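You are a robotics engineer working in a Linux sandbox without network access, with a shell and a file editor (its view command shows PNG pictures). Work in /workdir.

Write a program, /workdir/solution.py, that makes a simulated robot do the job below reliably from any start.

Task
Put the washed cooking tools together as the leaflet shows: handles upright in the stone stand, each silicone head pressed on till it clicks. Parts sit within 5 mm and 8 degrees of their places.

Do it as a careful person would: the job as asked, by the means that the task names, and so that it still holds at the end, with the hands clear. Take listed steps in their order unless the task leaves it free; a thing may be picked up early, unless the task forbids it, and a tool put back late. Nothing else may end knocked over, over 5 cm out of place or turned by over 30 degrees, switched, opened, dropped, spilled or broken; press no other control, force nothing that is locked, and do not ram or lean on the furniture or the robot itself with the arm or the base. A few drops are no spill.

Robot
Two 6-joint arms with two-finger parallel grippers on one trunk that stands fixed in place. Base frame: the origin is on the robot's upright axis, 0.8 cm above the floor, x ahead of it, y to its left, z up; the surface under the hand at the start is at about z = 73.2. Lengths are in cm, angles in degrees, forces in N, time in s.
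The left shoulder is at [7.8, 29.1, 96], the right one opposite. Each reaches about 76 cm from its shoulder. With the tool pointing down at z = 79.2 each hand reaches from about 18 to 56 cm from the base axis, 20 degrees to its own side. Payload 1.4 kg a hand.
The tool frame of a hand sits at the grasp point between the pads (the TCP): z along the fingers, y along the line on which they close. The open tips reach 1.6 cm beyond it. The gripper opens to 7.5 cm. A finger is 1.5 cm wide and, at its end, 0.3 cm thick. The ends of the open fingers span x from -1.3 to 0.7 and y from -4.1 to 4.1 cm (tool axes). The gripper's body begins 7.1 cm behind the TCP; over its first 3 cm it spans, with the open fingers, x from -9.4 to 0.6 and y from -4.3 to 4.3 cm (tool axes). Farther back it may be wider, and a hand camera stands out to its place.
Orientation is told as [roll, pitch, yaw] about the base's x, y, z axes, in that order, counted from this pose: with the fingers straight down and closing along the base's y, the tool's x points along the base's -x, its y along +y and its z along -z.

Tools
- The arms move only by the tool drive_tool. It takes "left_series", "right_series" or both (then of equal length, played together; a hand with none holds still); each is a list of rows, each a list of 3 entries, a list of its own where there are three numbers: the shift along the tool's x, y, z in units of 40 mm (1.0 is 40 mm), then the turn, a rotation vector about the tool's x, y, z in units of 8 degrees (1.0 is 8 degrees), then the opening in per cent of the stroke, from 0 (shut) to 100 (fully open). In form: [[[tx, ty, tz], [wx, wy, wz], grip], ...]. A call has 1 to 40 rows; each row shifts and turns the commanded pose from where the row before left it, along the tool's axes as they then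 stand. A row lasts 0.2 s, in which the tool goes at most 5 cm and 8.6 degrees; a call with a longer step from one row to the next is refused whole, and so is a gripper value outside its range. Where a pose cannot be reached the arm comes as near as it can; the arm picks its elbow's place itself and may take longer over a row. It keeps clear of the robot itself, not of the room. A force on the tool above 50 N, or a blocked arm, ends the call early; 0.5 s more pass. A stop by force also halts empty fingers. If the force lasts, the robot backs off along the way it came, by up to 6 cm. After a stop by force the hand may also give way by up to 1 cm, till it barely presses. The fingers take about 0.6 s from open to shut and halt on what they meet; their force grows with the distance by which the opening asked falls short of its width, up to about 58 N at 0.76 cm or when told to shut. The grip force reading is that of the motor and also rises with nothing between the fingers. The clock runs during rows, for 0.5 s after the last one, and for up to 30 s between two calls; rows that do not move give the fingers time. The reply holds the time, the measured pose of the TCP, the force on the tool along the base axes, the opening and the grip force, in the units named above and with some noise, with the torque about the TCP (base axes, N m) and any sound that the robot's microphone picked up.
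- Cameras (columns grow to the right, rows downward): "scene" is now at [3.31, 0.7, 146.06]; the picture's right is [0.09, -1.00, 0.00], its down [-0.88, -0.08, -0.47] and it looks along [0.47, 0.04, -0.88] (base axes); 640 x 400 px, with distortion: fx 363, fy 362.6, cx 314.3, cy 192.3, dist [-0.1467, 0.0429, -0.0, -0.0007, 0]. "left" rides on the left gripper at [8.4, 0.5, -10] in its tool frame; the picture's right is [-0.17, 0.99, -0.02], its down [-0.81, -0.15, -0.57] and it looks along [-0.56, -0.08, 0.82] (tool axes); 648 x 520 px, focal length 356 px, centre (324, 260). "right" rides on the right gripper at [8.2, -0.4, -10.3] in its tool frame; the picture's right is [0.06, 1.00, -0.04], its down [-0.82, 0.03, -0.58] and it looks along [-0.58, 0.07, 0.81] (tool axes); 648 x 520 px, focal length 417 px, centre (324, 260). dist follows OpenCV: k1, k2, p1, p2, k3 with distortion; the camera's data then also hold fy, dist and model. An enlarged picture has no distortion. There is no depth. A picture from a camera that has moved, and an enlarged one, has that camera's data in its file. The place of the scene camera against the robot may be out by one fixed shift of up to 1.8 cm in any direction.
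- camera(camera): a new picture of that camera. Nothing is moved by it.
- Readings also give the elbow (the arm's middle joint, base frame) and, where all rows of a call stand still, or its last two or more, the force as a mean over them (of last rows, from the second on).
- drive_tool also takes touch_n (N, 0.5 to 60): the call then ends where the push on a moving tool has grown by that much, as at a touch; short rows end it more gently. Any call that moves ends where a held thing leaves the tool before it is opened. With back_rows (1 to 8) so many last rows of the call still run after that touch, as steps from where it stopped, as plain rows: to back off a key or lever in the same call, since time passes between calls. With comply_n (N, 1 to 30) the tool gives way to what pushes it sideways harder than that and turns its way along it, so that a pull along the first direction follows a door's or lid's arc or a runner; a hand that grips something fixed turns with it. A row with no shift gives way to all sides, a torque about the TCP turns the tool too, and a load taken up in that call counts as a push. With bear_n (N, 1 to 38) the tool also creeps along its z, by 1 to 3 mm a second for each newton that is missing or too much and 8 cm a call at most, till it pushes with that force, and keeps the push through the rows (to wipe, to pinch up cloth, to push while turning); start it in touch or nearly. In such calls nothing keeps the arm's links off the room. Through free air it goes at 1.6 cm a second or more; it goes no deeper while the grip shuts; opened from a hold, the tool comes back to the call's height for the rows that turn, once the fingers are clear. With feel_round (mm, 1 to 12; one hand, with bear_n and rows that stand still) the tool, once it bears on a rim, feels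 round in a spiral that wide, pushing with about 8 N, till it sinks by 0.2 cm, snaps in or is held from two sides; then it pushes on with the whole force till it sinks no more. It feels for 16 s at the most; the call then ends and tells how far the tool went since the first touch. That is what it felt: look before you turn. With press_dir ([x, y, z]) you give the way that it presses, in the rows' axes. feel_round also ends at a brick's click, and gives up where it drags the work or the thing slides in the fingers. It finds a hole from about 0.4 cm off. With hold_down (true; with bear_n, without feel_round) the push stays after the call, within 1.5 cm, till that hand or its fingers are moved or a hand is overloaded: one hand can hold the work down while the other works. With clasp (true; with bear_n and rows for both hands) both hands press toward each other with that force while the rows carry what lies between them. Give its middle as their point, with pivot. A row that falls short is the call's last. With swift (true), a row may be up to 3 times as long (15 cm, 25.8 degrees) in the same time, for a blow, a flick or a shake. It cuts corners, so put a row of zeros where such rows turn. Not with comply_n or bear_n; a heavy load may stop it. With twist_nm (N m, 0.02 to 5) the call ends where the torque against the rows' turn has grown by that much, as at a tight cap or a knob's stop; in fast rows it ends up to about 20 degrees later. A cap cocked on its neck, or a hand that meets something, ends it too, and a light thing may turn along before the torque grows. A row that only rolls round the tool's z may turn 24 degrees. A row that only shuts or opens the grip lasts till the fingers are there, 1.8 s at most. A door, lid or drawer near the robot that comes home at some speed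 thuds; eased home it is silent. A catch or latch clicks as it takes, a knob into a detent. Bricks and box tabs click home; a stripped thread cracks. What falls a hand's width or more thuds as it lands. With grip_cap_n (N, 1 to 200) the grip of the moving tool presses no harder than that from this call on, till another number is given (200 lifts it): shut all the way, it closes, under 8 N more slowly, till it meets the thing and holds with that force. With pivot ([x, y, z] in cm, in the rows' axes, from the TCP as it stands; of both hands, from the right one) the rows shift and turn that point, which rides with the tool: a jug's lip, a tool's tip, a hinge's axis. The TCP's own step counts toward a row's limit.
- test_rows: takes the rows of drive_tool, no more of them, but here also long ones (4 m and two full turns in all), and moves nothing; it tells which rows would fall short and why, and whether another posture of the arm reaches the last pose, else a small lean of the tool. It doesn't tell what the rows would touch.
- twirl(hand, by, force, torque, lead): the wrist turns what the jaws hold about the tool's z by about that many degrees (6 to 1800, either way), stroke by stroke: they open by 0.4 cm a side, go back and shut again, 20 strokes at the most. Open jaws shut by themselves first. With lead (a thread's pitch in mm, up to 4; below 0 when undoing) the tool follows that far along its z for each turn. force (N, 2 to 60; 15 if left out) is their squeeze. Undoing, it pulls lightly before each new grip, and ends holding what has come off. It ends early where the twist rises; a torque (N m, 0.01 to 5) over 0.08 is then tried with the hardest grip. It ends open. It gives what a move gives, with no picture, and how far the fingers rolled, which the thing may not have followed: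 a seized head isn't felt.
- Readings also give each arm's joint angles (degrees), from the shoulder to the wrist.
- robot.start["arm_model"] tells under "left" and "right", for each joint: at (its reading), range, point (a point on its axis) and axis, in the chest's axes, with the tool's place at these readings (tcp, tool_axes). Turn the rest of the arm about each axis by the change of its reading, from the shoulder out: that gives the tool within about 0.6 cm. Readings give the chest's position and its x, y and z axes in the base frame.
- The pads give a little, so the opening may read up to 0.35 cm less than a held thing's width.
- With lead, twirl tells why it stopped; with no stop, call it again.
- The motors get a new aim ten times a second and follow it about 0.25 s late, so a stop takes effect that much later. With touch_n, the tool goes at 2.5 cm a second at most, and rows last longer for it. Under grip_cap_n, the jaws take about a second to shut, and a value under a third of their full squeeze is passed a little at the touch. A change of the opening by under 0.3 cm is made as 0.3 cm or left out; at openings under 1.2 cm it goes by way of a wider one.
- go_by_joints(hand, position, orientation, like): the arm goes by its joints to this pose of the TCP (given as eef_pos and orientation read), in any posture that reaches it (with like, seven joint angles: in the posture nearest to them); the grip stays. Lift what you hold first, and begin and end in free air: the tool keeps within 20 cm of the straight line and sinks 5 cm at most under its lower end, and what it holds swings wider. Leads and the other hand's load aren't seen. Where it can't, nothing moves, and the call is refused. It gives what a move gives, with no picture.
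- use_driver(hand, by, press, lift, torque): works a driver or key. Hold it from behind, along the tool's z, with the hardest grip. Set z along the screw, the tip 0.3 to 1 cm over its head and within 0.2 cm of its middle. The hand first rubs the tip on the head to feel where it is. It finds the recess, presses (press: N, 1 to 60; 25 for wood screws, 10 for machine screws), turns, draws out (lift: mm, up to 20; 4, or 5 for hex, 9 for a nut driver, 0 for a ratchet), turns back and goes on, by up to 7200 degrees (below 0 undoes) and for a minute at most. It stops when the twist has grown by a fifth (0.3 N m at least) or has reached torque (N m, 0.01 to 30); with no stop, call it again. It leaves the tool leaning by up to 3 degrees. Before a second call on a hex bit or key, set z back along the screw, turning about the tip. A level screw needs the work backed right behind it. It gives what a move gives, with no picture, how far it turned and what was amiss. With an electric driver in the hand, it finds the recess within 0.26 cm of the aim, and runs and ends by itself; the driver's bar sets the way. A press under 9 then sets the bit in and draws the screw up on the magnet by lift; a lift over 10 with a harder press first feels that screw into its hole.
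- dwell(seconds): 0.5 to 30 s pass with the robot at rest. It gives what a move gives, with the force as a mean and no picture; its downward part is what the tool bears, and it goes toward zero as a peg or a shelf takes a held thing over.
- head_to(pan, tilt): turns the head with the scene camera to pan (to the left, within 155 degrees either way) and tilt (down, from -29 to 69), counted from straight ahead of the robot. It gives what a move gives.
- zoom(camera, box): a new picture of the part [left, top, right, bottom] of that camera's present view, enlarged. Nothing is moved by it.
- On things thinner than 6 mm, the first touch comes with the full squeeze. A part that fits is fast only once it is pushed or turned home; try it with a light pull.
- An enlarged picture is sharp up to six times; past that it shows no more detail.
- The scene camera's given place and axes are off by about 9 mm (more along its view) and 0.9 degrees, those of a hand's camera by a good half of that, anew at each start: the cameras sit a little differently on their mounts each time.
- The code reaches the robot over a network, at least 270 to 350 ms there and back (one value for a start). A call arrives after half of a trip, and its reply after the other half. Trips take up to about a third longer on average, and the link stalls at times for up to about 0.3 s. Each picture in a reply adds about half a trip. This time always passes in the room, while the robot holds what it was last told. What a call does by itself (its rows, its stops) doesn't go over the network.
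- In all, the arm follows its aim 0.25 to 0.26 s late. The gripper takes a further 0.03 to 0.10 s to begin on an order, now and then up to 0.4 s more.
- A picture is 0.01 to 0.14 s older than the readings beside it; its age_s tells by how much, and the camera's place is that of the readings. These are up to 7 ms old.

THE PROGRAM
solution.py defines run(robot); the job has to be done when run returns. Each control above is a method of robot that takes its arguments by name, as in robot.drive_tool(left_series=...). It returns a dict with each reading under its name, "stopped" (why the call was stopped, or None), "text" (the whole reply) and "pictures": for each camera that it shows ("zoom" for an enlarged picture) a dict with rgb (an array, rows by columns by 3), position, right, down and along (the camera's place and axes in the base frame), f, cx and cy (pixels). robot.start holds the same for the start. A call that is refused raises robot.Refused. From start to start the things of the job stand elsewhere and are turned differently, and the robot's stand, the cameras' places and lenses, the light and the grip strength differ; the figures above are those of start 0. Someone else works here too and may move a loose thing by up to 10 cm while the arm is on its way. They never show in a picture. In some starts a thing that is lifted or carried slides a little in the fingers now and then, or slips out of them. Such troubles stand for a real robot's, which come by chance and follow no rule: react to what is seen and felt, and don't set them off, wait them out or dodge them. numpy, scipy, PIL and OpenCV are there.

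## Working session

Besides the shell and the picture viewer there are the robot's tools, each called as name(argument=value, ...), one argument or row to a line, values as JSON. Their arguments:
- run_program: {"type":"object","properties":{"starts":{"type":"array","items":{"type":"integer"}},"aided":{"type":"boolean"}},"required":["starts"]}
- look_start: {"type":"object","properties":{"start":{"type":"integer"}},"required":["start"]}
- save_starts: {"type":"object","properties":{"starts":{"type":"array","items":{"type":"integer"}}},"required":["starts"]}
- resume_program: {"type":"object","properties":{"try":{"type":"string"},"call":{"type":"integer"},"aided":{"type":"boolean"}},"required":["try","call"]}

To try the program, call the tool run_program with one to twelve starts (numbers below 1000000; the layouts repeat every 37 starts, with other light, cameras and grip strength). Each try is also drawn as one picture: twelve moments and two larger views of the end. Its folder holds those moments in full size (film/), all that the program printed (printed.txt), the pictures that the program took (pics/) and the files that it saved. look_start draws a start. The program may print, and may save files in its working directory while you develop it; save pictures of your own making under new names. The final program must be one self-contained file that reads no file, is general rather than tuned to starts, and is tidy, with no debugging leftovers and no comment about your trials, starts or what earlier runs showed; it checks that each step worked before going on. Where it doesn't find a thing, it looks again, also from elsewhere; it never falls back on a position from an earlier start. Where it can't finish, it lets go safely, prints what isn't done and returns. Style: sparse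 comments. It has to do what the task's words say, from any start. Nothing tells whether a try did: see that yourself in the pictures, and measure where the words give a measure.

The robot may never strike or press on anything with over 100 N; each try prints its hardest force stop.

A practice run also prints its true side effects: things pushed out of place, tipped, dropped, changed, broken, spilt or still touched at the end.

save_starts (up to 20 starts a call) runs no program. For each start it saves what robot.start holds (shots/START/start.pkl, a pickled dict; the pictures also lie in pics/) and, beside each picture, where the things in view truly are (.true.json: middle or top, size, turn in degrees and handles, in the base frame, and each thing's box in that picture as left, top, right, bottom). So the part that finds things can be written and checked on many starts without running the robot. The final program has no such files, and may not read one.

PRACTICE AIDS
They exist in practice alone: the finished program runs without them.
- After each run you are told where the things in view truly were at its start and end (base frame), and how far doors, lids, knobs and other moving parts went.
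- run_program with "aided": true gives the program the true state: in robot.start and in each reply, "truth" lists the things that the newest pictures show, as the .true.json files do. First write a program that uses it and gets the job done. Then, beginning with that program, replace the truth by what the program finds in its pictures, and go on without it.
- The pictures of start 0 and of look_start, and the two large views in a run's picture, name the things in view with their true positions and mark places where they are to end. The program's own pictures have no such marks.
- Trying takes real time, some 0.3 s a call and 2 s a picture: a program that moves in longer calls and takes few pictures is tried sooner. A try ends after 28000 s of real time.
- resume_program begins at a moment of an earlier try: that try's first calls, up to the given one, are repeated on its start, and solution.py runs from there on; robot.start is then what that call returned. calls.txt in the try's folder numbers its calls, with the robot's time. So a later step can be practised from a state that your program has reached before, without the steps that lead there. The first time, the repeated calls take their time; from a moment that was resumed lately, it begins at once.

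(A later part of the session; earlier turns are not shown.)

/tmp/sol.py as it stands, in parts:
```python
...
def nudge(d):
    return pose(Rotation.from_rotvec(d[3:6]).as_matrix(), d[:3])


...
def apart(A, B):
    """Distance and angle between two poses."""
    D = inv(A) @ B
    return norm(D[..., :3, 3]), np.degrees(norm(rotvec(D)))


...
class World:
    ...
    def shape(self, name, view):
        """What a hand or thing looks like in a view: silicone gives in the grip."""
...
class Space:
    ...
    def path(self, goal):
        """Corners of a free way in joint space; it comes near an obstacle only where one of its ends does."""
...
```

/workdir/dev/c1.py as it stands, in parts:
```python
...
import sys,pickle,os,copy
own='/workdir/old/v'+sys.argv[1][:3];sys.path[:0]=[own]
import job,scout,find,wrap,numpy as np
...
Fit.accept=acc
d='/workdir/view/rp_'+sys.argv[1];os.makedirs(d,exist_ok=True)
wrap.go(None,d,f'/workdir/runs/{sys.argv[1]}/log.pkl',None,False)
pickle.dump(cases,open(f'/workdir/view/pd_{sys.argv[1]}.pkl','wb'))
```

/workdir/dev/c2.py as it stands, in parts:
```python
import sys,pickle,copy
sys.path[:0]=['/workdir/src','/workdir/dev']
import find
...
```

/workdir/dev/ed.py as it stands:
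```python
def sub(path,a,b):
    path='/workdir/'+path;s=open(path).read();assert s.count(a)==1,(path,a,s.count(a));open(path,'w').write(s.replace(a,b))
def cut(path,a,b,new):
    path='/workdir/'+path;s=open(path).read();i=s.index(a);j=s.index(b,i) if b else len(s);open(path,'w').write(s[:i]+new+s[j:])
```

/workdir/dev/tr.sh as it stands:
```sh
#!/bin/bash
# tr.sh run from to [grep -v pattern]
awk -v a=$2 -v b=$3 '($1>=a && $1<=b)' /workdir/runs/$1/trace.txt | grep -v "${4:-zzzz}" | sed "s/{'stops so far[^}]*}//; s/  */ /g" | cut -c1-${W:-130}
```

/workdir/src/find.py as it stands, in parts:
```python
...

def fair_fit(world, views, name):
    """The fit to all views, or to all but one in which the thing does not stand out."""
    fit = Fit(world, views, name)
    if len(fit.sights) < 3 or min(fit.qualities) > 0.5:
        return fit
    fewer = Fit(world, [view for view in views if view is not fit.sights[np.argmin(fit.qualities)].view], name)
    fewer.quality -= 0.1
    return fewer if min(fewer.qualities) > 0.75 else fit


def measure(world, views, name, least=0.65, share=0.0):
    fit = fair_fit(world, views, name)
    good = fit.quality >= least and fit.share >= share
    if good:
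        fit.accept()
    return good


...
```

View /workdir/view/m.png

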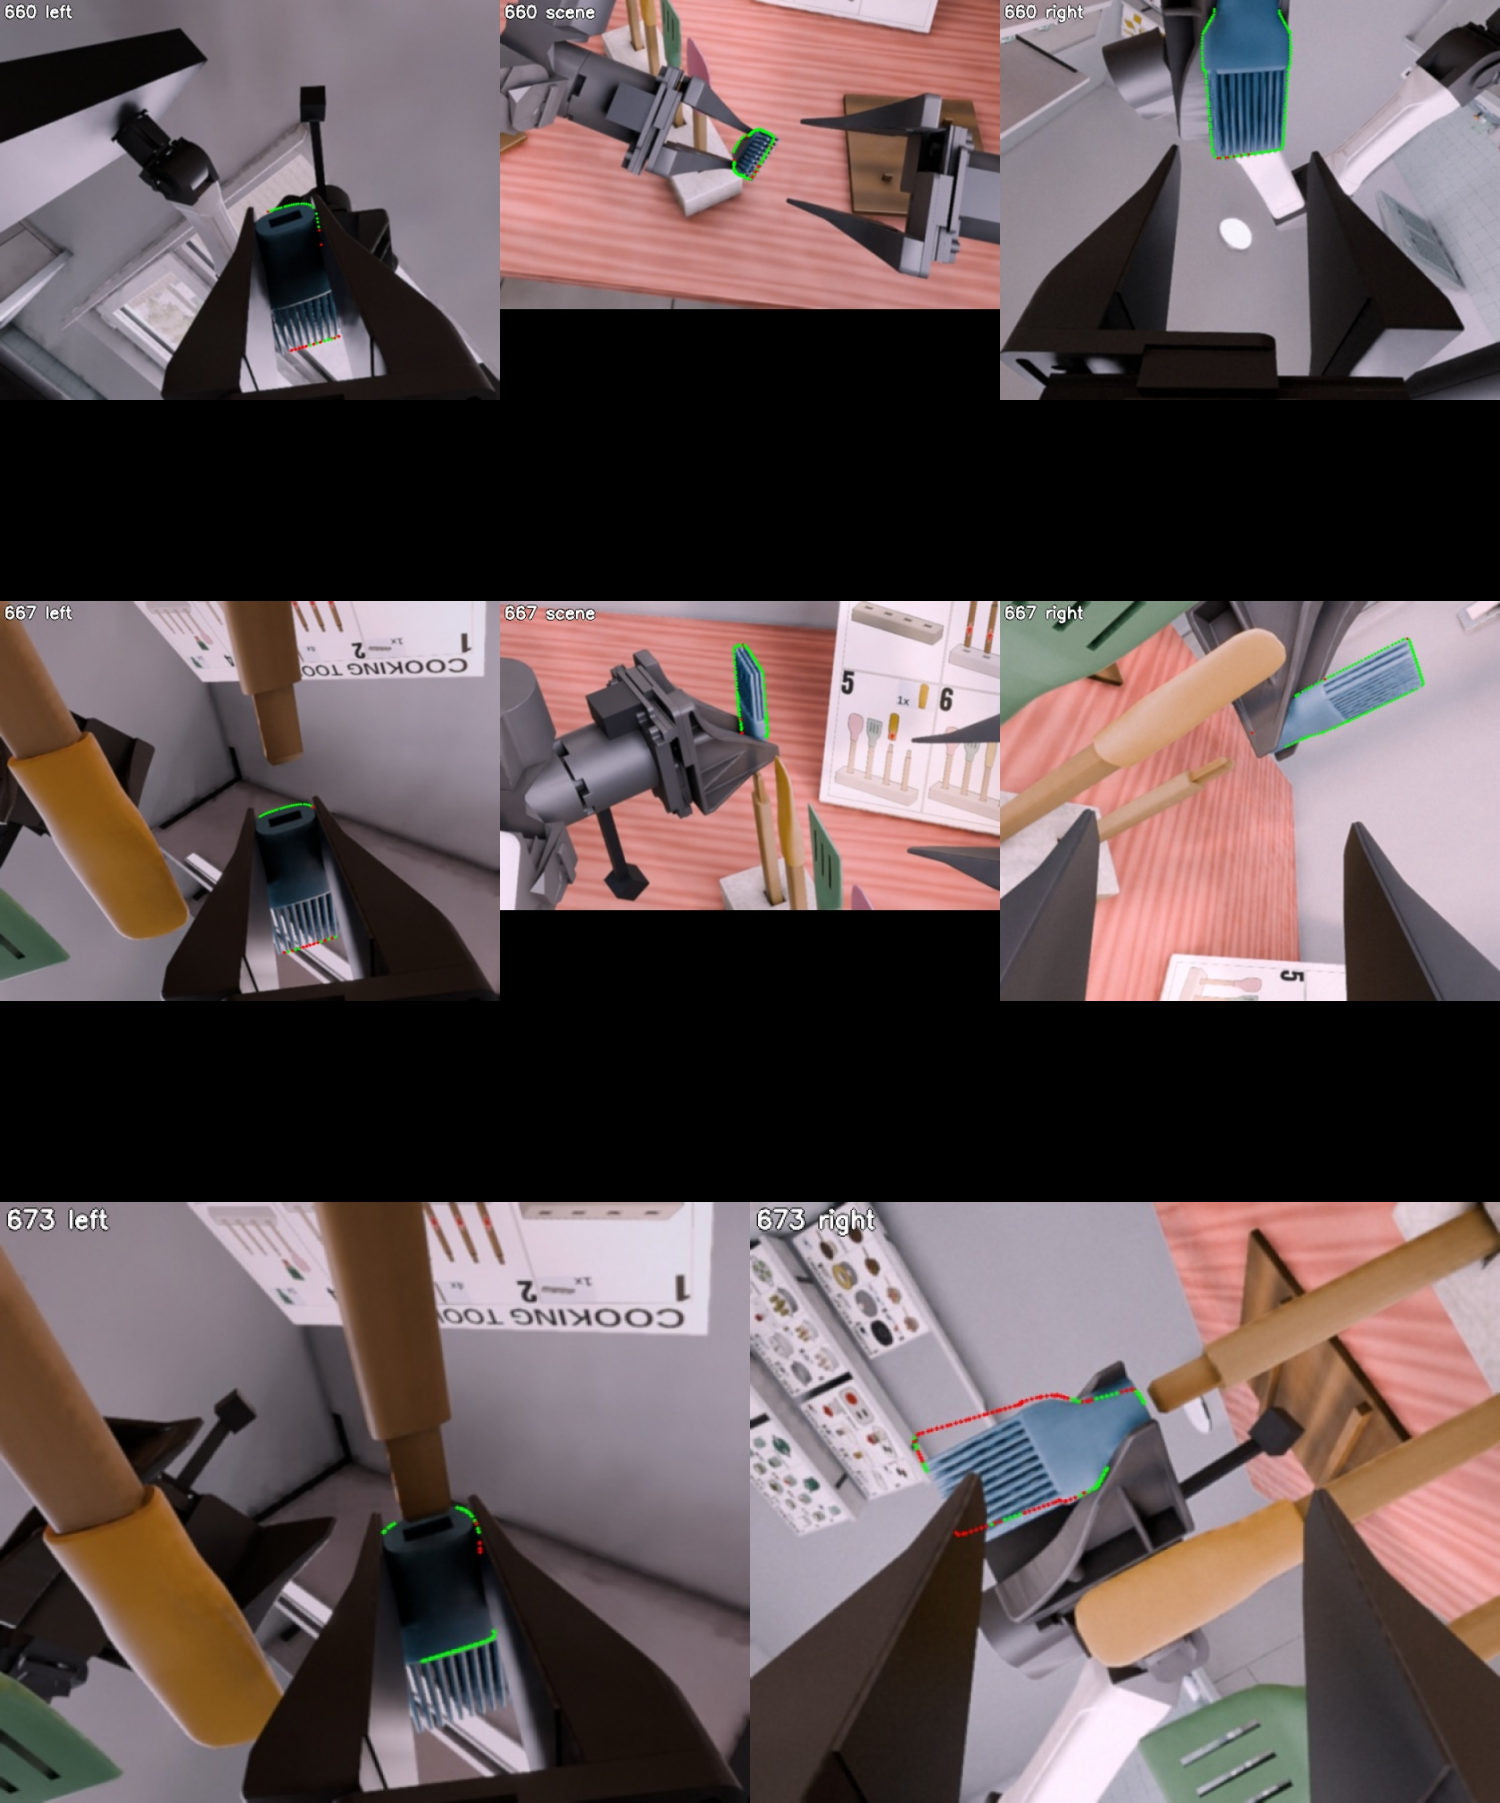

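```bash
cd /workdir && awk '$1>=700' runs/028_start94/trace.txt | grep -B7 SEARCH_HAND | grep "fit blue" | awk '{if($1!=p){c=0}; p=$1; if(c++<2) print}' | sed 's/  */ /g'; W=120 sh dev/tr.sh 028_start94 802 835 "LEAN\|AT stand\|fit stand"
```

```text
 722 1106 fit blue l40:0.40 s116:0.93 r101:0.88 S4
 722 1106 fit blue s121:0.91 r104:0.87 S3
 745 1149 fit blue l36:0.41 s116:0.91 r140:0.83 S4
 745 1149 fit blue s116:0.90 r141:0.82 S3
 768 1191 fit blue l37:0.35 s117:0.94 r123:0.83 S3
 768 1191 fit blue s118:0.92 r123:0.83 S3
 791 1232 fit blue l39:0.43 s118:0.93 r115:0.89 S5
 791 1232 fit blue s116:0.92 r114:0.87 S5
 830 1288 fit blue l49:0.68 s88:0.24 r145:0.25 S37
 830 1288 fit blue l48:0.69 r155:0.22 S33
 863 1340 fit blue l53:0.62 s99:0.26 r157:0.22 S36
 863 1340 fit blue l51:0.63 s103:0.28 S35
 903 1398 fit blue l48:0.65 s89:0.22 r149:0.22 S36
 903 1398 fit blue l49:0.64 s88:0.20 S35
 941 1453 fit blue l38:0.43 s116:0.93 r132:0.85 S1
 941 1453 fit blue s114:0.92 r132:0.83 S0
 802 1250 fit handle 1 s36:0.98 s34:1.00 s34:0.99 S0
 802 1250 fit handle 2 s34:0.96 s32:0.98 S0
 802 1250 fit handle 3 s33:0.98 s32:0.98 S0
 802 1250 fit handle 4 s26:1.00 s27:1.00 s72:0.97 S4
 802 1250 fit pink s124:0.96 s125:0.96 S1
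 802 1250 fit green s85:0.97 s38:1.00 s108:0.95 S1
 802 1250 fit yellow s24:0.95 s93:0.95 S1
 802 1250 PASS_ON blue
 802 1250 ENTER blue
 803 1257 . r 20 [ 31. -41.9 100.1] lag [ 0.13 0.12 0.11 -0.16 0.35 -0.16] F [3.8, -1.7, 1.8] g 7.5 GAP 4.4 4.4@0 6.2 
 804 1257 fit leaflet s165:1.00 S0
 805 1259 . l 3 [62.5 14.4 97.1] lag [ 0.13 -0.05 0.23 -0.62 -0.13 -0.02] F [-0.7, 0.5, 2.0] g 2.51 
 805 1259 WATCH right
 806 1264 . r 17 [ 51. 0.4 102. ] lag [ 0.09 0.58 -0.54 -0.32 -0.24 -0.05] F [-6.4, -2.3, -1.6] g 7.5 GAP 6.3 5.1@16 5.1
 809 1264 fit blue l53:0.62 s115:0.93 r95:0.90 S2
 809 1264 HOLD [-0.05 0.04 0.01] [ 9.5 3.3 -0.4]
 809 1264 fit handle 4 l115:0.78 s114:1.00 r66:0.98 S3
 809 1264 MISS blue [-0.08 -0.03 4.84] [-0.5 -1. 0.2] doubt 0.046
 810 1267 . l 4 [62.5 14.5 95.4] lag [ 0.22 -0.2 0.41 -0.84 0.32 -0.15] F [2.5, -0.4, -0.2] g 2.51 
 811 1268 . l 1 [62.3 14.4 95.3] lag [ 0.23 -0.34 0.2 -0.78 0.48 -0.24] F [2.7, -0.6, -1.2] g 2.51 
 812 1270 . l 1 [62.4 14.4 95.4] lag [ 0.26 -0.44 0.2 -0.86 0.61 -0.32] F [0.0, -0.1, -4.0] g 2.51 
 813 1271 . l 1 [62.4 14.3 95.6] lag [ 0.13 -0.48 -0.04 -0.35 0.27 -0.28] F [5.1, 0.0, -2.8] g 2.51 
 813 1271 WATCH right
 814 1277 . r 24 [ 62.1 4. 100.2] lag [ 0.02 0.79 -1.16 0.54 0.22 -0.46] F [6.0, 2.7, 1.3] g 7.5 GAP 5.4 3.2@9 3.8 
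 817 1277 fit blue l37:0.44 s114:0.95 r114:0.91 S7
 817 1277 fit blue s118:0.94 r116:0.91 S6
 817 1277 HOLD [-0.04 0.04 -0.04] [ 9.6 3.2 -0.3]
 817 1277 fit handle 4 l167:0.93 s92:1.00 r100:0.93 S9
 817 1277 MISS blue [-0.02 -0.1 3.16] [-0.1 -0.2 0.5] doubt 0.035
 818 1280 . l 2 [62.4 14.4 95.7] lag [ 0.18 0. 0.04 -0.16 0.1 0.01] F [-4.0, -0.2, 1.6] g 2.51 
 819 1281 . l 1 [62.4 14.3 95.7] lag [ 0.18 -0.08 0.02 -0.04 0.19 -0.02] F [1.3, -0.5, -0.1] g 2.51 
 822 1281 fit blue l40:0.45 s117:0.94 r111:0.90 S2
 822 1281 fit blue s112:0.92 r114:0.90 S2
 822 1281 HOLD [-0.05 0.04 -0.02] [ 9.7 3.4 -0.1]
 822 1281 fit handle 4 l163:0.94 s91:0.98 r105:0.93 S8
 822 1281 MISS blue [ 0. -0.05 3.22] [-0.4 0. 0.2] doubt 0.034
 823 1284 . l 1 [62.4 14.3 95.5] lag [ 0.19 0.03 -0.01 -0.37 0.2 0.01] F [-4.5, -0.7, 1.3] g 2.51 
 824 1285 . l 1 [62.4 14.2 95.2] lag [ 0.18 0.24 -0.04 -0.94 0.25 0.11] F [-2.1, 0.2, 1.5] g 2.51 
 825 1286 . l 1 [62.5 14.2 94.9] lag [ 0.18 -0.01 0.04 -0.61 0.09 -0.14] F [0.3, 0.9, 0.6] g 2.51 
 826 1287 . l 1 [62.5 14.3 94.7] lag [ 0.24 0.04 0.1 -0.81 0.12 -0.1 ] F [0.2, -0.1, 1.8] g 2.51 
 827 1288 . l 1 [62.4 14.2 94.4] lag [ 0.12 0.12 -0.18 -0.74 -0.03 -0.05] F [1.8, 0.8, 0.6] g 2.51 
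 830 1288 fit blue l49:0.68 s88:0.24 r145:0.25 S37
 830 1288 fit blue l48:0.69 r155:0.22 S33
 830 1288 fit blue l46:0.71 s92:0.19 r148:0.25 S16
 830 1288 fit blue l46:0.73 r146:0.25 S17
 830 1288 fit blue l41:0.98 s95:0.20 r144:0.39 S7
 830 1288 fit blue l42:0.98 r144:0.37 S6
 830 1288 SEARCH_HAND blue
 831 1296 . r 23 [ 31. -42. 100.1] lag [ 0.2 0.1 0.06 -0.1 0.38 0.47] F [3.2, -1.1, 1.5] g 7.5 GAP 4.4 4.4@0 6.2 
 831 1296 WATCH right
 832 1300 . r 18 [57. 2.8 98.2] lag [ 0.07 0.93 -1.12 -0.11 -0.23 -0.08] F [-6.6, -2.2, 0.0] g 7.5 GAP 6.3 3.0@17 3.0 
 835 1300 fit blue r81:0.87 l38:0.43 s86:0.94 S2
 835 1300 fit blue r83:0.89 s87:0.95 S1
 835 1300 TROUBLE blue has slid in the fingers
 835 1300 WITHDRAW
```

```bash
cd /workdir && for s in 89 91 93 92 95 97 98 96; do echo == $s; grep "TROUBLE" runs/028_start$s/trace.txt | sed 's/  */ /g'; done
```

```text
== 89
 209 382 TROUBLE handle 4 has slid in the fingers
 227 412 TROUBLE handle 4 has slid in the fingers
 332 568 TROUBLE the grip on handle 1 did not take
 358 607 TROUBLE the grip on handle 1 did not take
== 91
 225 385 TROUBLE the right arm does not reach
== 93
 642 949 TROUBLE blue is not home yet
== 92
 225 429 TROUBLE handle 3 has slid in the fingers
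== 95
 298 484 TROUBLE handle 1 has slid in the fingers
== 97
 170 320 TROUBLE handle 3 has slid in the fingers
== 98
 83 201 TROUBLE handle 4 has slid in the fingers
 247 432 TROUBLE handle 2 has slid in the fingers
 326 547 TROUBLE stopped in row 6 (left hand): the held thing left the tool
== 96
 509 802 TROUBLE not where it was: yellow
```

```bash
cd /workdir && cat > /tmp/e3.py <<'EOF'
import sys; sys.path.insert(0,'/workdir/dev')
from ed import *
cut('src/find.py','def fair_fit','def measure','''def fair_fit(world, views, name):
    """The fit to all views, taken in either order, or to all but one in which the thing does not stand out."""
    fit = Fit(world, views, name)
    if len(fit.sights) > 1 and fit.quality < 0.8:
        fit = max(fit, Fit(world, views[::-1], name), key=lambda option: option.quality - 0.002 * option.surprise)
    if len(fit.sights) < 3 or min(fit.qualities) > 0.5:
        return fit
    fewer = Fit(world, [s.view for n, s in enumerate(fit.sights) if n != np.argmin(fit.qualities)], name)
    fewer.quality -= 0.1
    return fewer if min(fewer.qualities) > 0.75 and fewer.quality > fit.quality else fit


''')
EOF
python /tmp/e3.py; W=150 sh dev/tr.sh 028_start89 312 385 "LEAN\|AT stand\|fit stand\|fit [pgyb]"
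```

```text
 312 539 . l 20 [37.7 -9.9 95.7] lag [ 0.05 -0.2 0.3 -0.62 0.37 -0.45] F [0.3, -1.0, 0.5] g 1.82 GAP 6.9 3.8@7 6.5 
 313 540 . r 2 [ 31.2 -42.2 100. ] lag [ 0. -0.02 -0.18 0.83 -0.31 -0.21] F [3.0, -2.6, 2.0] g 3.49 
 313 540 TAKE right handle 1 w14.6/15d
 314 544 . r 13 [ 33.1 -23.7 105.4] lag [ 0.19 -0.29 0.61 -0.58 -0.4 0.76] F [1.5, -1.4, 1.3] g 3.49 GAP 6.2 1.2@12 1.2 
 317 544 fit handle 1 l102:0.72 s84:0.98 r144:0.84 S9
 317 544 HOLD [-0.09 -0.02 0.3 ] [ 0.4 -1.8 0.3]
 318 548 . r 8 [ 34.6 -21.3 102.6] lag [ 0.21 -0.42 0.33 -0.31 0.47 0.47] F [-1.6, 0.0, -0.7] g 3.49 
 321 548 fit handle 1 l142:0.84 s83:0.95 r133:0.48 S48
 321 548 fit handle 1 l140:0.80 s79:0.97 S30
 321 548 fit handle 1 l141:0.80 s84:0.95 r130:0.44 S34
 321 548 fit handle 1 l138:0.78 s82:0.96 S20
 321 548 fit handle 1 l140:0.82 s83:0.93 r129:0.45 S27
 321 548 fit handle 1 l139:0.78 s82:0.96 S14
 321 548 HOLD [ 0.07 -0.04 0.33] [-1.3 8. 1.2]
 322 552 . r 6 [ 36. -22.6 100.8] lag [ 0.01 -0.09 0.12 0.11 -0.34 -0.26] F [3.1, -1.1, -0.6] g 3.49 
 323 554 . r 3 [ 36.2 -22.1 100.6] lag [ 0.01 -0.14 0.49 -0.64 0.08 0.44] F [0.8, -1.8, 1.4] g 3.49 
 324 555 . r 3 [ 36.3 -21.6 100.3] lag [ 0.13 -0.07 0.24 -0.5 0.33 0.58] F [0.9, -1.8, 0.4] g 3.49 
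 325 557 . r 3 [ 36.6 -21.1 100. ] lag [-0.06 -0.08 0.32 -0.28 0.33 0.31] F [0.3, -1.9, 0.6] g 3.49 
 326 558 . r 3 [ 36.7 -20.6 99.7] lag [-0.07 0.15 0.29 -0.37 0.33 0.1 ] F [1.5, -2.2, 0.1] g 3.49 
 327 559 . r 1 [ 36.8 -20.7 99.6] lag [ 0.06 0.14 0.46 -0.51 0.31 -0.08] F [-0.1, -0.3, 1.3] g 3.49 
 328 560 . r 1 [ 36.7 -20.6 99.4] lag [ 0.05 0.11 0.36 -0.52 0.33 0.08] F [0.8, -0.7, 1.6] g 3.49 
 329 562 . r 2 [ 36.7 -20.6 99.4] lag [-0.02 0.09 0.45 -0.59 0.21 0.12] F [-3.6, 1.9, -1.5] g 2.3 
 330 564 . r 2 [ 36.8 -20.7 99.3] lag [ 0.09 -0.24 0.57 -0.65 0.29 0.2 ] F [0.8, -0.5, 0.3] g 0.0 
 331 565 . r 2 [ 36.8 -20.6 99.3] lag [-0.04 -0.09 0.58 -0.71 0.02 0.14] F [0.5, -0.4, -1.4] g 3.4 
 332 568 . r 11 [ 34.6 -25.6 103.1] lag [ 0.19 -0.01 0.2 -0.21 -0.44 0.03] F [-2.9, 4.5, -1.5] g 3.4 GAP 0.1 0.1@0 1.1 
 332 568 TROUBLE the grip on handle 1 did not take
 332 568 WITHDRAW
 333 571 . r 9 [ 33.6 -28.1 108.6] lag [-0.11 -0.04 0.35 -0.05 0.08 -0.09] F [-1.8, 1.6, -0.3] g 3.4 
 334 572 . l 2 [37.7 -9.9 95.7] lag [ 0.05 -0.2 0.28 -0.6 0.37 -0.45] F [0.2, 0.6, 1.3] g 1.82 
 334 572 CATCH_UP
 338 572 fit handle 2 S0
 338 572 fit handle 3 S0
 338 572 fit handle 4 S0
 338 572 PASS_ON handle 1
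 339 579 . r 13 [ 31.1 -42. 100.1] lag [ 0.17 -0.52 0.7 -0.62 0.38 -0.2 ] F [-1.8, 0.0, -1.3] g 3.4 GAP 4.6 4.6@0 6.2 
 340 581 . l 6 [48.4 -8.3 98.6] lag [ 0.08 -0.04 0.03 0.15 -0.17 -0.25] F [-5.0, 4.5, -2.4] g 1.82 
 341 582 . r 2 [ 31.1 -42. 100.1] lag [ 0.15 -0.51 0.69 -0.62 0.37 -0.22] F [-1.3, -0.1, -0.6] g 3.4 
 341 582 TAKE right handle 1 w14.6/15d
 342 586 . r 14 [ 45.6 -24.2 105.5] lag [ 0.04 0.04 0.32 -0.31 -0.62 0.52] F [-6.1, 2.3, -2.2] g 3.4 GAP 6.2 0.8@12 0.9 
 345 586 fit handle 1 l141:0.86 s83:0.96 r146:0.40 S19
 345 586 fit handle 1 l140:0.87 s81:0.98 S11
 345 586 HOLD [-0.02 -0.05 0.5 ] [-0.5 7.7 0.5]
 346 589 . r 3 [ 46. -24.1 106.6] lag [ 0.07 0.15 -0.08 0.4 0.43 0.11] F [-4.5, 1.1, -1.1] g 3.4 
 347 592 . r 7 [ 47.1 -21.2 104.2] lag [ 0.16 -0.1 0.44 -0.54 0.65 0.61] F [1.9, -2.3, 1.9] g 3.4 
 350 592 fit handle 1 l134:0.83 s76:0.98 r137:0.50 S13
 350 592 fit handle 1 l134:0.85 s77:0.94 r139:0.51 S13
 350 592 fit handle 1 l132:0.86 s79:0.94 r138:0.52 S16
 350 592 HOLD [-0.01 -0.02 0.72] [3. 6.6 0.2]
 351 595 . r 2 [ 47.3 -20.8 104. ] lag [ 0.1 -0.04 0.34 -0.39 0.38 0.63] F [2.6, -1.5, 0.4] g 3.4 
 352 597 . r 3 [ 47.5 -20.3 103.6] lag [ 0.06 -0.15 0.72 -0.81 0.21 0.64] F [0.5, -1.5, 0.6] g 3.4 
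 353 598 . r 3 [ 47.6 -19.8 103. ] lag [ 0.03 -0.21 0.56 -0.83 0.16 0.65] F [2.9, -1.6, 1.5] g 3.4 
 354 600 . r 3 [ 47.8 -19.3 102.5] lag [-0.04 0.01 0.09 -0.13 0.18 0.14] F [1.7, -1.1, -0.1] g 3.4 
 355 601 . r 2 [ 47.9 -19.3 102.6] lag [-0.02 -0.1 0.31 -0.24 0.24 0.2 ] F [-3.2, 0.1, -2.1] g 2.3 
 356 603 . r 2 [ 47.9 -19.3 102.5] lag [ 0.01 0.01 0.08 -0.03 0.22 0.09] F [1.3, -0.5, 1.3] g 0.0 
 357 604 . r 2 [ 47.9 -19.3 102.6] lag [ 0.01 -0.05 0.31 -0.13 0.2 0.17] F [-0.1, -0.3, 1.2] g 3.4 
 358 607 . r 8 [ 46.2 -24. 106.6] lag [-0.15 -0.18 0.36 -0.04 -0.65 -0.52] F [-2.3, 1.2, -1.6] g 3.4 
 358 607 TROUBLE the grip on handle 1 did not take
 358 607 WITHDRAW
 359 609 . r 8 [ 46.2 -24. 112.6] lag [-0.06 0.02 0.06 0.28 -0.04 -0.13] F [-4.5, 1.7, -2.3] g 3.4 
 360 611 . l 2 [48.4 -8.3 98.6] lag [ 0.1 0. -0.01 0.15 -0.23 -0.3 ] F [0.3, -0.4, 0.3] g 1.8 
 360 611 CATCH_UP
 364 611 fit handle 2 s74:0.84 s68:0.78 s63:0.75 S3
 364 611 fit handle 2 s74:0.79 s66:0.78 s63:0.73 S4
 364 611 fit handle 3 s35:0.85 s33:0.84 s30:0.81 S3
 364 611 fit handle 4 s76:0.87 s64:0.86 S2
 364 611 PASS_ON handle 1
 365 618 . r 14 [ 31.1 -41.8 100. ] lag [-0.2 -0.32 0.35 -0.36 0.33 -0.37] F [3.1, -1.9, 2.4] g 3.4 GAP 4.6 4.6@0 6.2 
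 366 620 . l 7 [45.8 6.3 99.9] lag [-0.12 -0.16 -0.39 0.08 -0.54 -0.62] F [4.3, -1.1, 0.1] g 1.8 
 368 622 . r 2 [ 31.1 -41.8 100. ] lag [-0.16 -0.25 0.27 -0.26 0.36 -0.33] F [2.0, -0.3, 1.2] g 3.4 
 368 622 TAKE right handle 1 w14.6/15d
 369 627 . r 19 [ 38. -8.4 106.4] lag [ 0.14 0. -0.09 -0.33 -0.25 0.08] F [0.0, 0.6, 1.0] g 3.4 GAP 6.2 1.8@18 1.8 
 372 627 fit handle 1 l137:0.77 s146:0.53 r169:0.66 S9
 372 627 fit handle 1 l136:0.80 s130:0.56 r167:0.76 S38
 372 627 fit handle 1 l130:0.75 s130:0.84 r166:0.77 S44
 372 627 HOLD [ 0.67 0.05 -0.37] [0.9 4.9 0.8]
 373 631 . r 4 [ 38.2 -6.4 107.1] lag [ 0.07 -0.14 0.22 -0.52 0.31 0.06] F [-1.7, -1.2, -1.5] g 3.4 
 374 633 . r 6 [ 39.8 -3.4 105.2] lag [ 0.16 0.04 0.03 -0.57 0.51 0.23] F [-1.8, -1.8, 0.4] g 3.4 
 377 633 fit handle 1 l127:0.82 s101:0.73 r163:0.46 S32
 377 633 fit handle 1 l131:0.76 s92:0.75 S16
 377 633 fit handle 1 l129:0.81 s99:0.70 r162:0.45 S29
 377 633 fit handle 1 l134:0.75 s98:0.74 S11
 377 633 fit handle 1 l115:0.76 s129:0.72 r164:0.72 S37
 377 633 HOLD [ 0.58 0.02 -0.25] [-0.2 4.7 0.8]
 378 636 . r 2 [ 40. -3. 104.9] lag [ 0.15 0.21 -0.33 0.03 0.36 0.02] F [-3.0, -1.9, -2.4] g 3.4 
 379 638 . r 2 [ 40.5 -2.5 104.7] lag [ 0.26 0.03 0.05 -0.16 0.34 0.15] F [-3.1, -2.3, -2.2] g 3.4 
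 380 639 . r 2 [ 40.7 -2. 104.4] lag [ 0.18 -0.1 0.35 -0.82 0.43 0.14] F [-2.9, -2.8, -2.4] g 3.4 
 381 640 . r 2 [ 40.9 -1.5 104.1] lag [ 0.21 0.01 0.24 -0.93 0.63 0.18] F [-0.8, -0.6, -1.2] g 3.4 
 382 642 . r 1 [ 41.1 -1.4 104.2] lag [ 0.09 0. 0.13 -0.8 0.37 0.25] F [-2.9, -2.4, 0.4] g 3.4 
 383 643 . r 2 [ 41.2 -1.4 104.4] lag [ 0.05 0.03 0.14 -0.32 -0.06 0.18] F [0.6, -0.2, 1.3] g 2.3 
 384 644 . r 2 [ 41.1 -1.4 104.3] lag [-0.03 0.03 0.16 -0.56 -0.01 0.1 ] F [-3.3, -2.0, 0.6] g 1.82 
 384 644 GRIP width 1.95 read 1.82 force 50
 385 646 . l 2 [ 45.9 6.2 100.2] lag [-0.11 -0.09 0.06 -0.23 -0.45 -0.48] F [-1.3, -0.7, -1.3] g 3.6 
```

```bash
cd /workdir && W=150 sh dev/tr.sh 028_start91 212 232 "LEAN\|AT stand\|fit stand\|fit [pgyb]"
```

```text
 212 366 . l 3 [48.1 32.4 79.4] lag [ 0.04 0.23 -0.08 -0.15 0. 0.04] F [1.8, 0.4, 1.8] g 3.5 
 213 367 . l 2 [48.1 32.4 78.7] lag [ 0.03 0.07 0.17 -0.34 -0.07 -0.01] F [-3.8, -1.0, 0.1] g 3.5 
 214 368 . l 1 [48.1 32.3 78.7] lag [-0.06 0.25 -0.01 -0.24 -0.1 0. ] F [-3.0, -0.3, 0.8] g 3.5 
 215 370 . l 2 [48.2 32.4 78.7] lag [-0.03 0.02 0.39 -0.4 -0.1 0.03] F [-5.3, 0.3, 0.5] g 2.4 
 216 371 . l 2 [48.2 32.4 78.7] lag [-0.05 0.11 0.27 -0.27 -0.14 0.02] F [-0.3, -0.7, 0.5] g 1.85 
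 216 371 GRIP width 1.98 read 1.85 force 56
 217 373 . l 7 [48.2 32.4 84.4] lag [-0.02 -0.29 -0.26 0.43 -0.06 -0.02] F [-0.6, -0.7, -2.7] g 1.85 
 219 373 fit handle 2 l100:0.67 s88:0.94 S19
 219 373 fit handle 2 l102:0.66 s86:0.95 S14
 219 373 HOLD [-0.2 -0.01 -0.55] [ 0.6 -7.8 0.8]
 219 373 PASS_ON handle 2
 220 379 . l 19 [39.4 12.6 90. ] lag [ 0.13 -0.46 0.58 -0.74 -0.13 -0.01] F [3.6, -0.9, -0.5] g 1.85 GAP 5.7 5.5@15 6.6 
 221 381 . r 2 [ 31.2 -42.1 100.1] lag [-0.15 -0.04 0.15 0.4 -0.1 0.13] F [3.2, -0.9, 1.3] g 3.55 
 221 381 TAKE right handle 2 w14.6/30d
 222 385 . r 19 [35.5 1.3 93.4] lag [ 0.26 0.44 -0.16 -0.76 0.03 -0.29] F [2.5, 0.3, -0.3] g 3.55 GAP 6.0 2.6@17 2.9 
 225 385 fit handle 2 l103:1.00 s126:0.80 r162:1.00 S21
 225 385 HOLD [-0.02 -0. 0.12] [ 0. -0.3 -0.1]
 225 385 TROUBLE the right arm does not reach
 225 385 WITHDRAW
 226 389 . r 7 [34.2 -4.6 94. ] lag [ 0.4 -0.07 0.28 -0.11 0.42 -0.09] F [2.1, 2.4, -2.9] g 3.55 
 227 391 . l 2 [39.4 12.6 90. ] lag [ 0.13 -0.46 0.58 -0.74 -0.13 -0.01] F [4.6, -0.6, -0.3] g 1.85 
 227 391 CATCH_UP
 231 391 fit handle 1 s65:1.00 s63:1.00 s59:0.99 S0
 231 391 fit handle 3 s78:0.79 s52:0.76 s69:0.74 S3
 231 391 fit handle 3 s77:0.79 s51:0.74 s65:0.77 S3
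 231 391 fit handle 4 s80:0.86 s66:0.87 S1
 231 391 PASS_ON handle 2
 232 399 . r 19 [ 31.2 -42.1 100.1] lag [ 0.19 -0.58 0.78 -0.15 0.37 0.45] F [-3.9, 1.9, -3.1] g 3.55 GAP 3.6 3.4@1 5.9 
```

```bash
cd /workdir && python - <<'EOF'
import cv2,numpy as np
ims=[cv2.imread(f'runs/028_start89/fits/{n}_handle1.jpg') for n in ('0317','0350','0372','0377')]
cv2.imwrite('view/m.png',np.vstack([cv2.resize(i,(1500,int(i.shape[0]*1500/i.shape[1]))) for i in ims]))
EOF
W=150 sh dev/tr.sh 028_start89 290 311 "LEAN\|AT stand\|fit stand\|fit [pgyb]\| \. "; W=150 sh dev/tr.sh 028_start89 385 425 "LEAN\|AT stand\|fit stand\|fit [pgyb]\| \. "
```

```text
 292 500 fit handle 4 r129:0.92 l115:0.79 S3
 292 500 MISS handle 4 [0.03 0.01 0. ] [-0.3 0.1 0.4] doubt 0.030
 292 500 PICK handle 1
 295 511 fit handle 1 s122:1.00 S0
 296 514 TAKE left handle 1 w3.4/90d
 299 517 fit handle 1 l168:1.00 s132:0.96 S2
 302 520 fit handle 1 l166:0.97 s86:0.96 S7
 308 530 GRIP width 1.93 read 1.80 force 50
 311 532 fit handle 1 l86:0.84 s66:0.98 S2
 311 532 HOLD [-0.02 0.01 0.08] [ 0.4 -1.4 -0.5]
 311 532 PASS_ON handle 1
 389 648 fit handle 1 r134:0.66 s93:0.53 l145:0.95 S9
 389 648 fit handle 1 r133:0.68 s88:0.84 l148:0.94 S29
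 389 648 HOLD [ 0. -0.04 -1.21] [-0.4 1.6 -1.6]
 389 648 PASS_ON handle 1
 389 648 ENTER handle 1
 391 655 AT board [ 43.39 -20.88 73.58] 89.0
 392 661 WATCH left
 396 666 fit handle 1 r121:0.77 s86:1.00 l127:0.97 S24
 396 666 HOLD [-1. -0.03 -1.2 ] [-0.1 6.1 -0.1]
 396 666 MISS handle 1 [ 0.32 -0.56 5.37] [-5.6 -0.4 -1.3] doubt 0.041
 399 673 WATCH left
 403 680 fit handle 1 r128:0.76 s82:0.98 l141:0.97 S12
 403 680 HOLD [-1.05 -0.02 -1.13] [0.1 6.2 0.4]
 403 680 MISS handle 1 [-0.01 -0.02 3.91] [-0.6 0.2 -0.1] doubt 0.050
 415 692 fit handle 1 r93:0.65 s36:0.92 l73:0.97 S13
 415 692 HOLD [-1.09 -0.01 -1.1 ] [0.2 5.7 0.9]
 415 692 MISS handle 1 [-0.03 0.14 2.2 ] [ 0.3 -0.3 -0.4] doubt 0.076
 415 692 PRESS handle 1
 417 697 STAND_UP handle 1
 417 697 LET_GO handle 1
 422 700 fit handle 1 r113:0.94 s35:0.94 l98:0.93 S14
 422 700 MISS handle 1 [ 0.03 0.01 -0. ] [-0.3 0.2 -0.3] doubt 0.033
 422 700 PICK pink
 425 717 AT board [ 43.39 -20.88 73.59] 88.9
```

View /workdir/view/m.png

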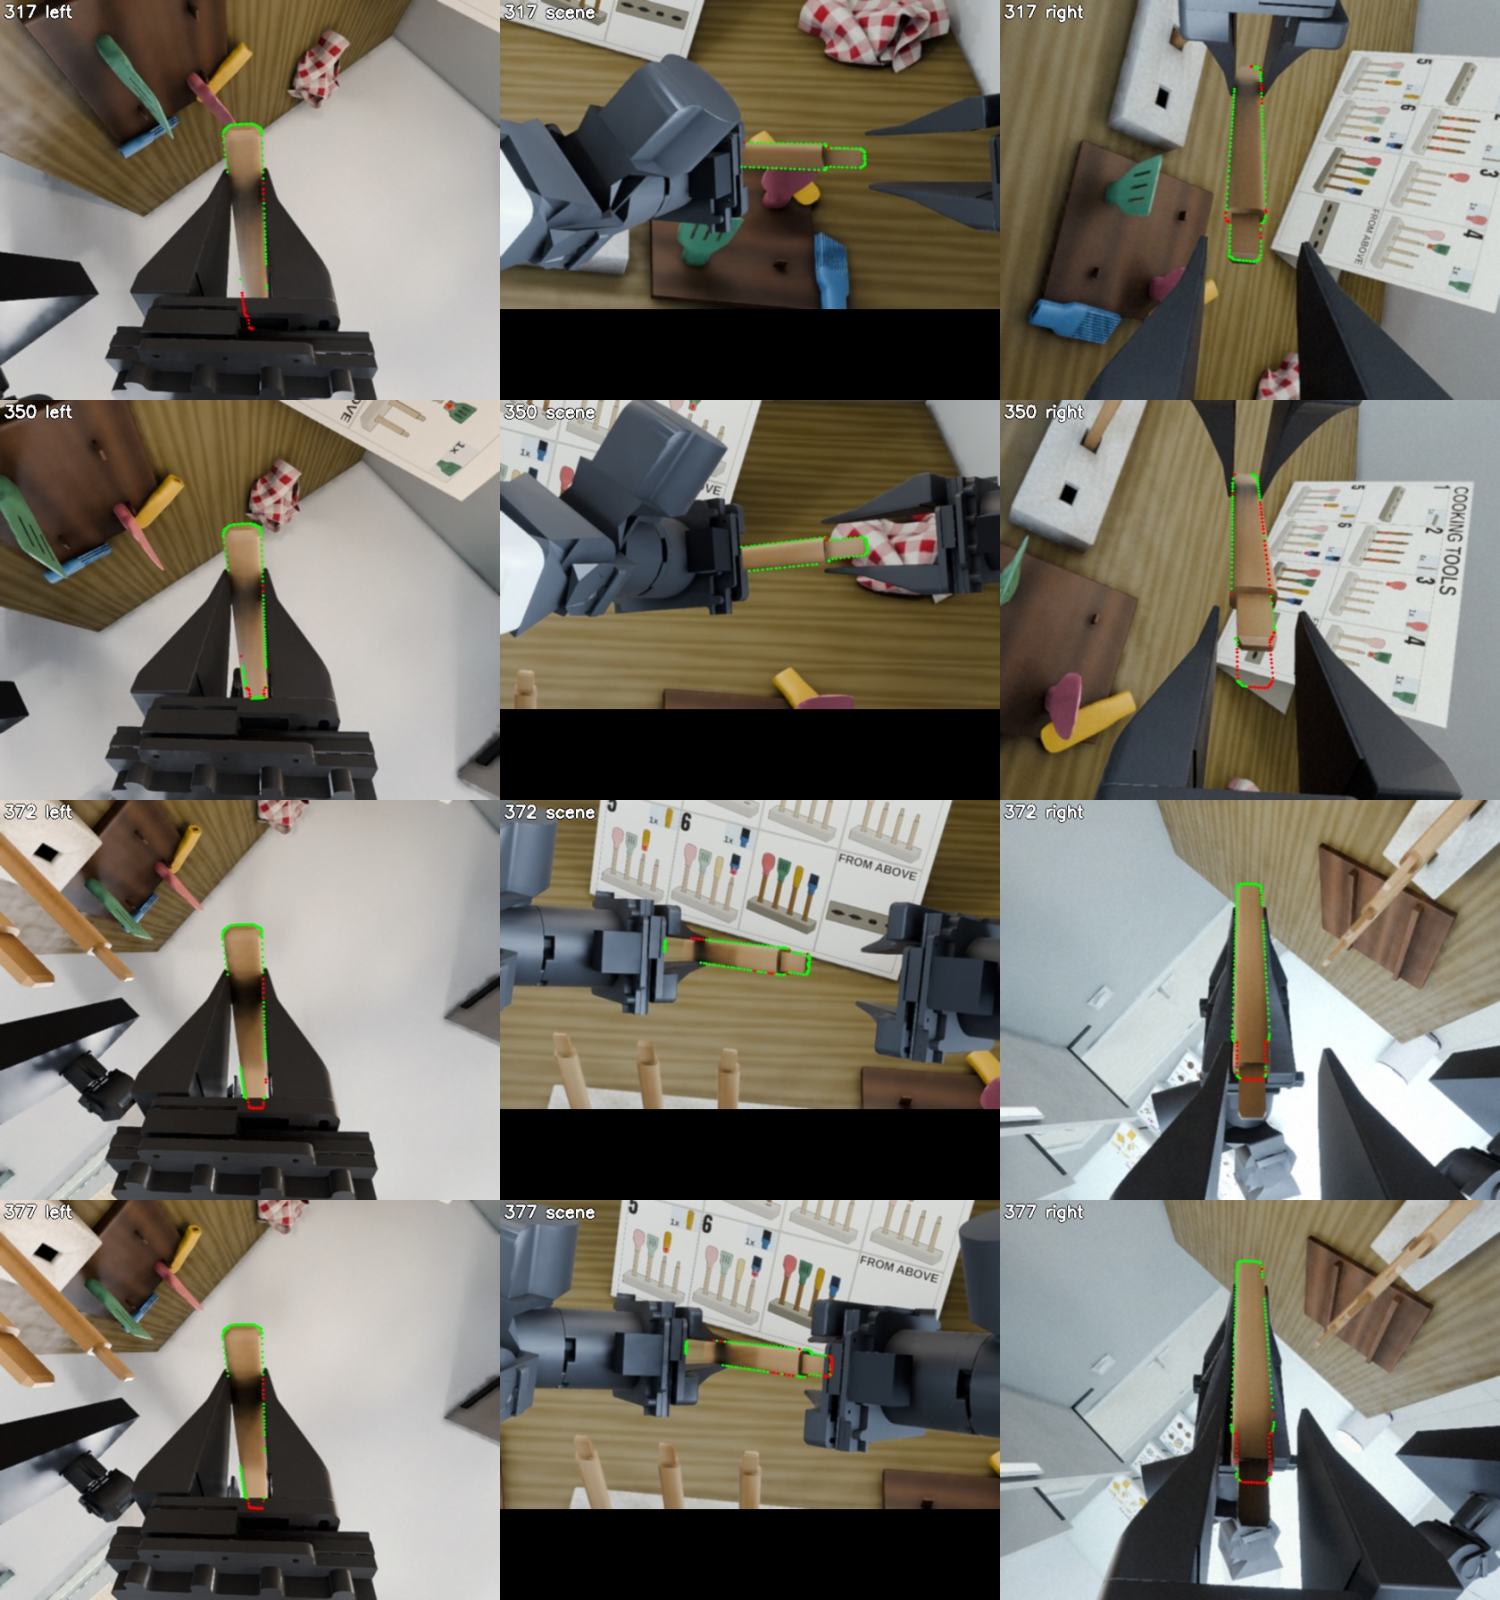

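```bash
cd /workdir && cat > dev/c4.py <<'EOF'
"""replay a run; at each fair_fit compare the two orders of the views"""
import sys,pickle,os,copy
own='/workdir/old/v'+sys.argv[1][:3];sys.path[:0]=[own]
import job,scout,find,wrap,numpy as np
from job import *
f0=find.fair_fit
def ff(world,views,name):
    a=Fit(world,views,name)
    if len(a.sights)>1 and name not in SIDE:
        b=Fit(world,views[::-1],name)
        P=[world.value[name]@nudge(f.gain[world.index[name]]@f.d) for f in (a,b)]
        print('O',sys.argv[1],name.replace(' ',''),str(world.holder[name]).replace(' ',''),'%.2f %.0f %.2f %.0f'%(a.quality,a.surprise,b.quality,b.surprise),'%.2f %.1f'%apart(*P),np.round(a.qualities,2),np.round(b.qualities[::-1],2))
    return f0(world,views,name)
scout.fair_fit=find.fair_fit=ff
d='/workdir/view/rp_'+sys.argv[1];os.makedirs(d,exist_ok=True)
wrap.go(None,d,f'/workdir/runs/{sys.argv[1]}/log.pkl',None,False)
EOF
export OMP_NUM_THREADS=1; mkdir -p /tmp/o; (for s in 94 89 91 92 95 97 98 85 90 93 96 99; do echo 028_start$s; done | xargs -P2 -I{} sh -c 'python dev/c4.py {} > /tmp/o/{}.txt 2>&1'); cat /tmp/o/*.txt | grep -c '^O'
```

```text
Still running in the background as job /tmp/bash_jobs.1000/7c75d9bd8a0b (pid 12537).
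```

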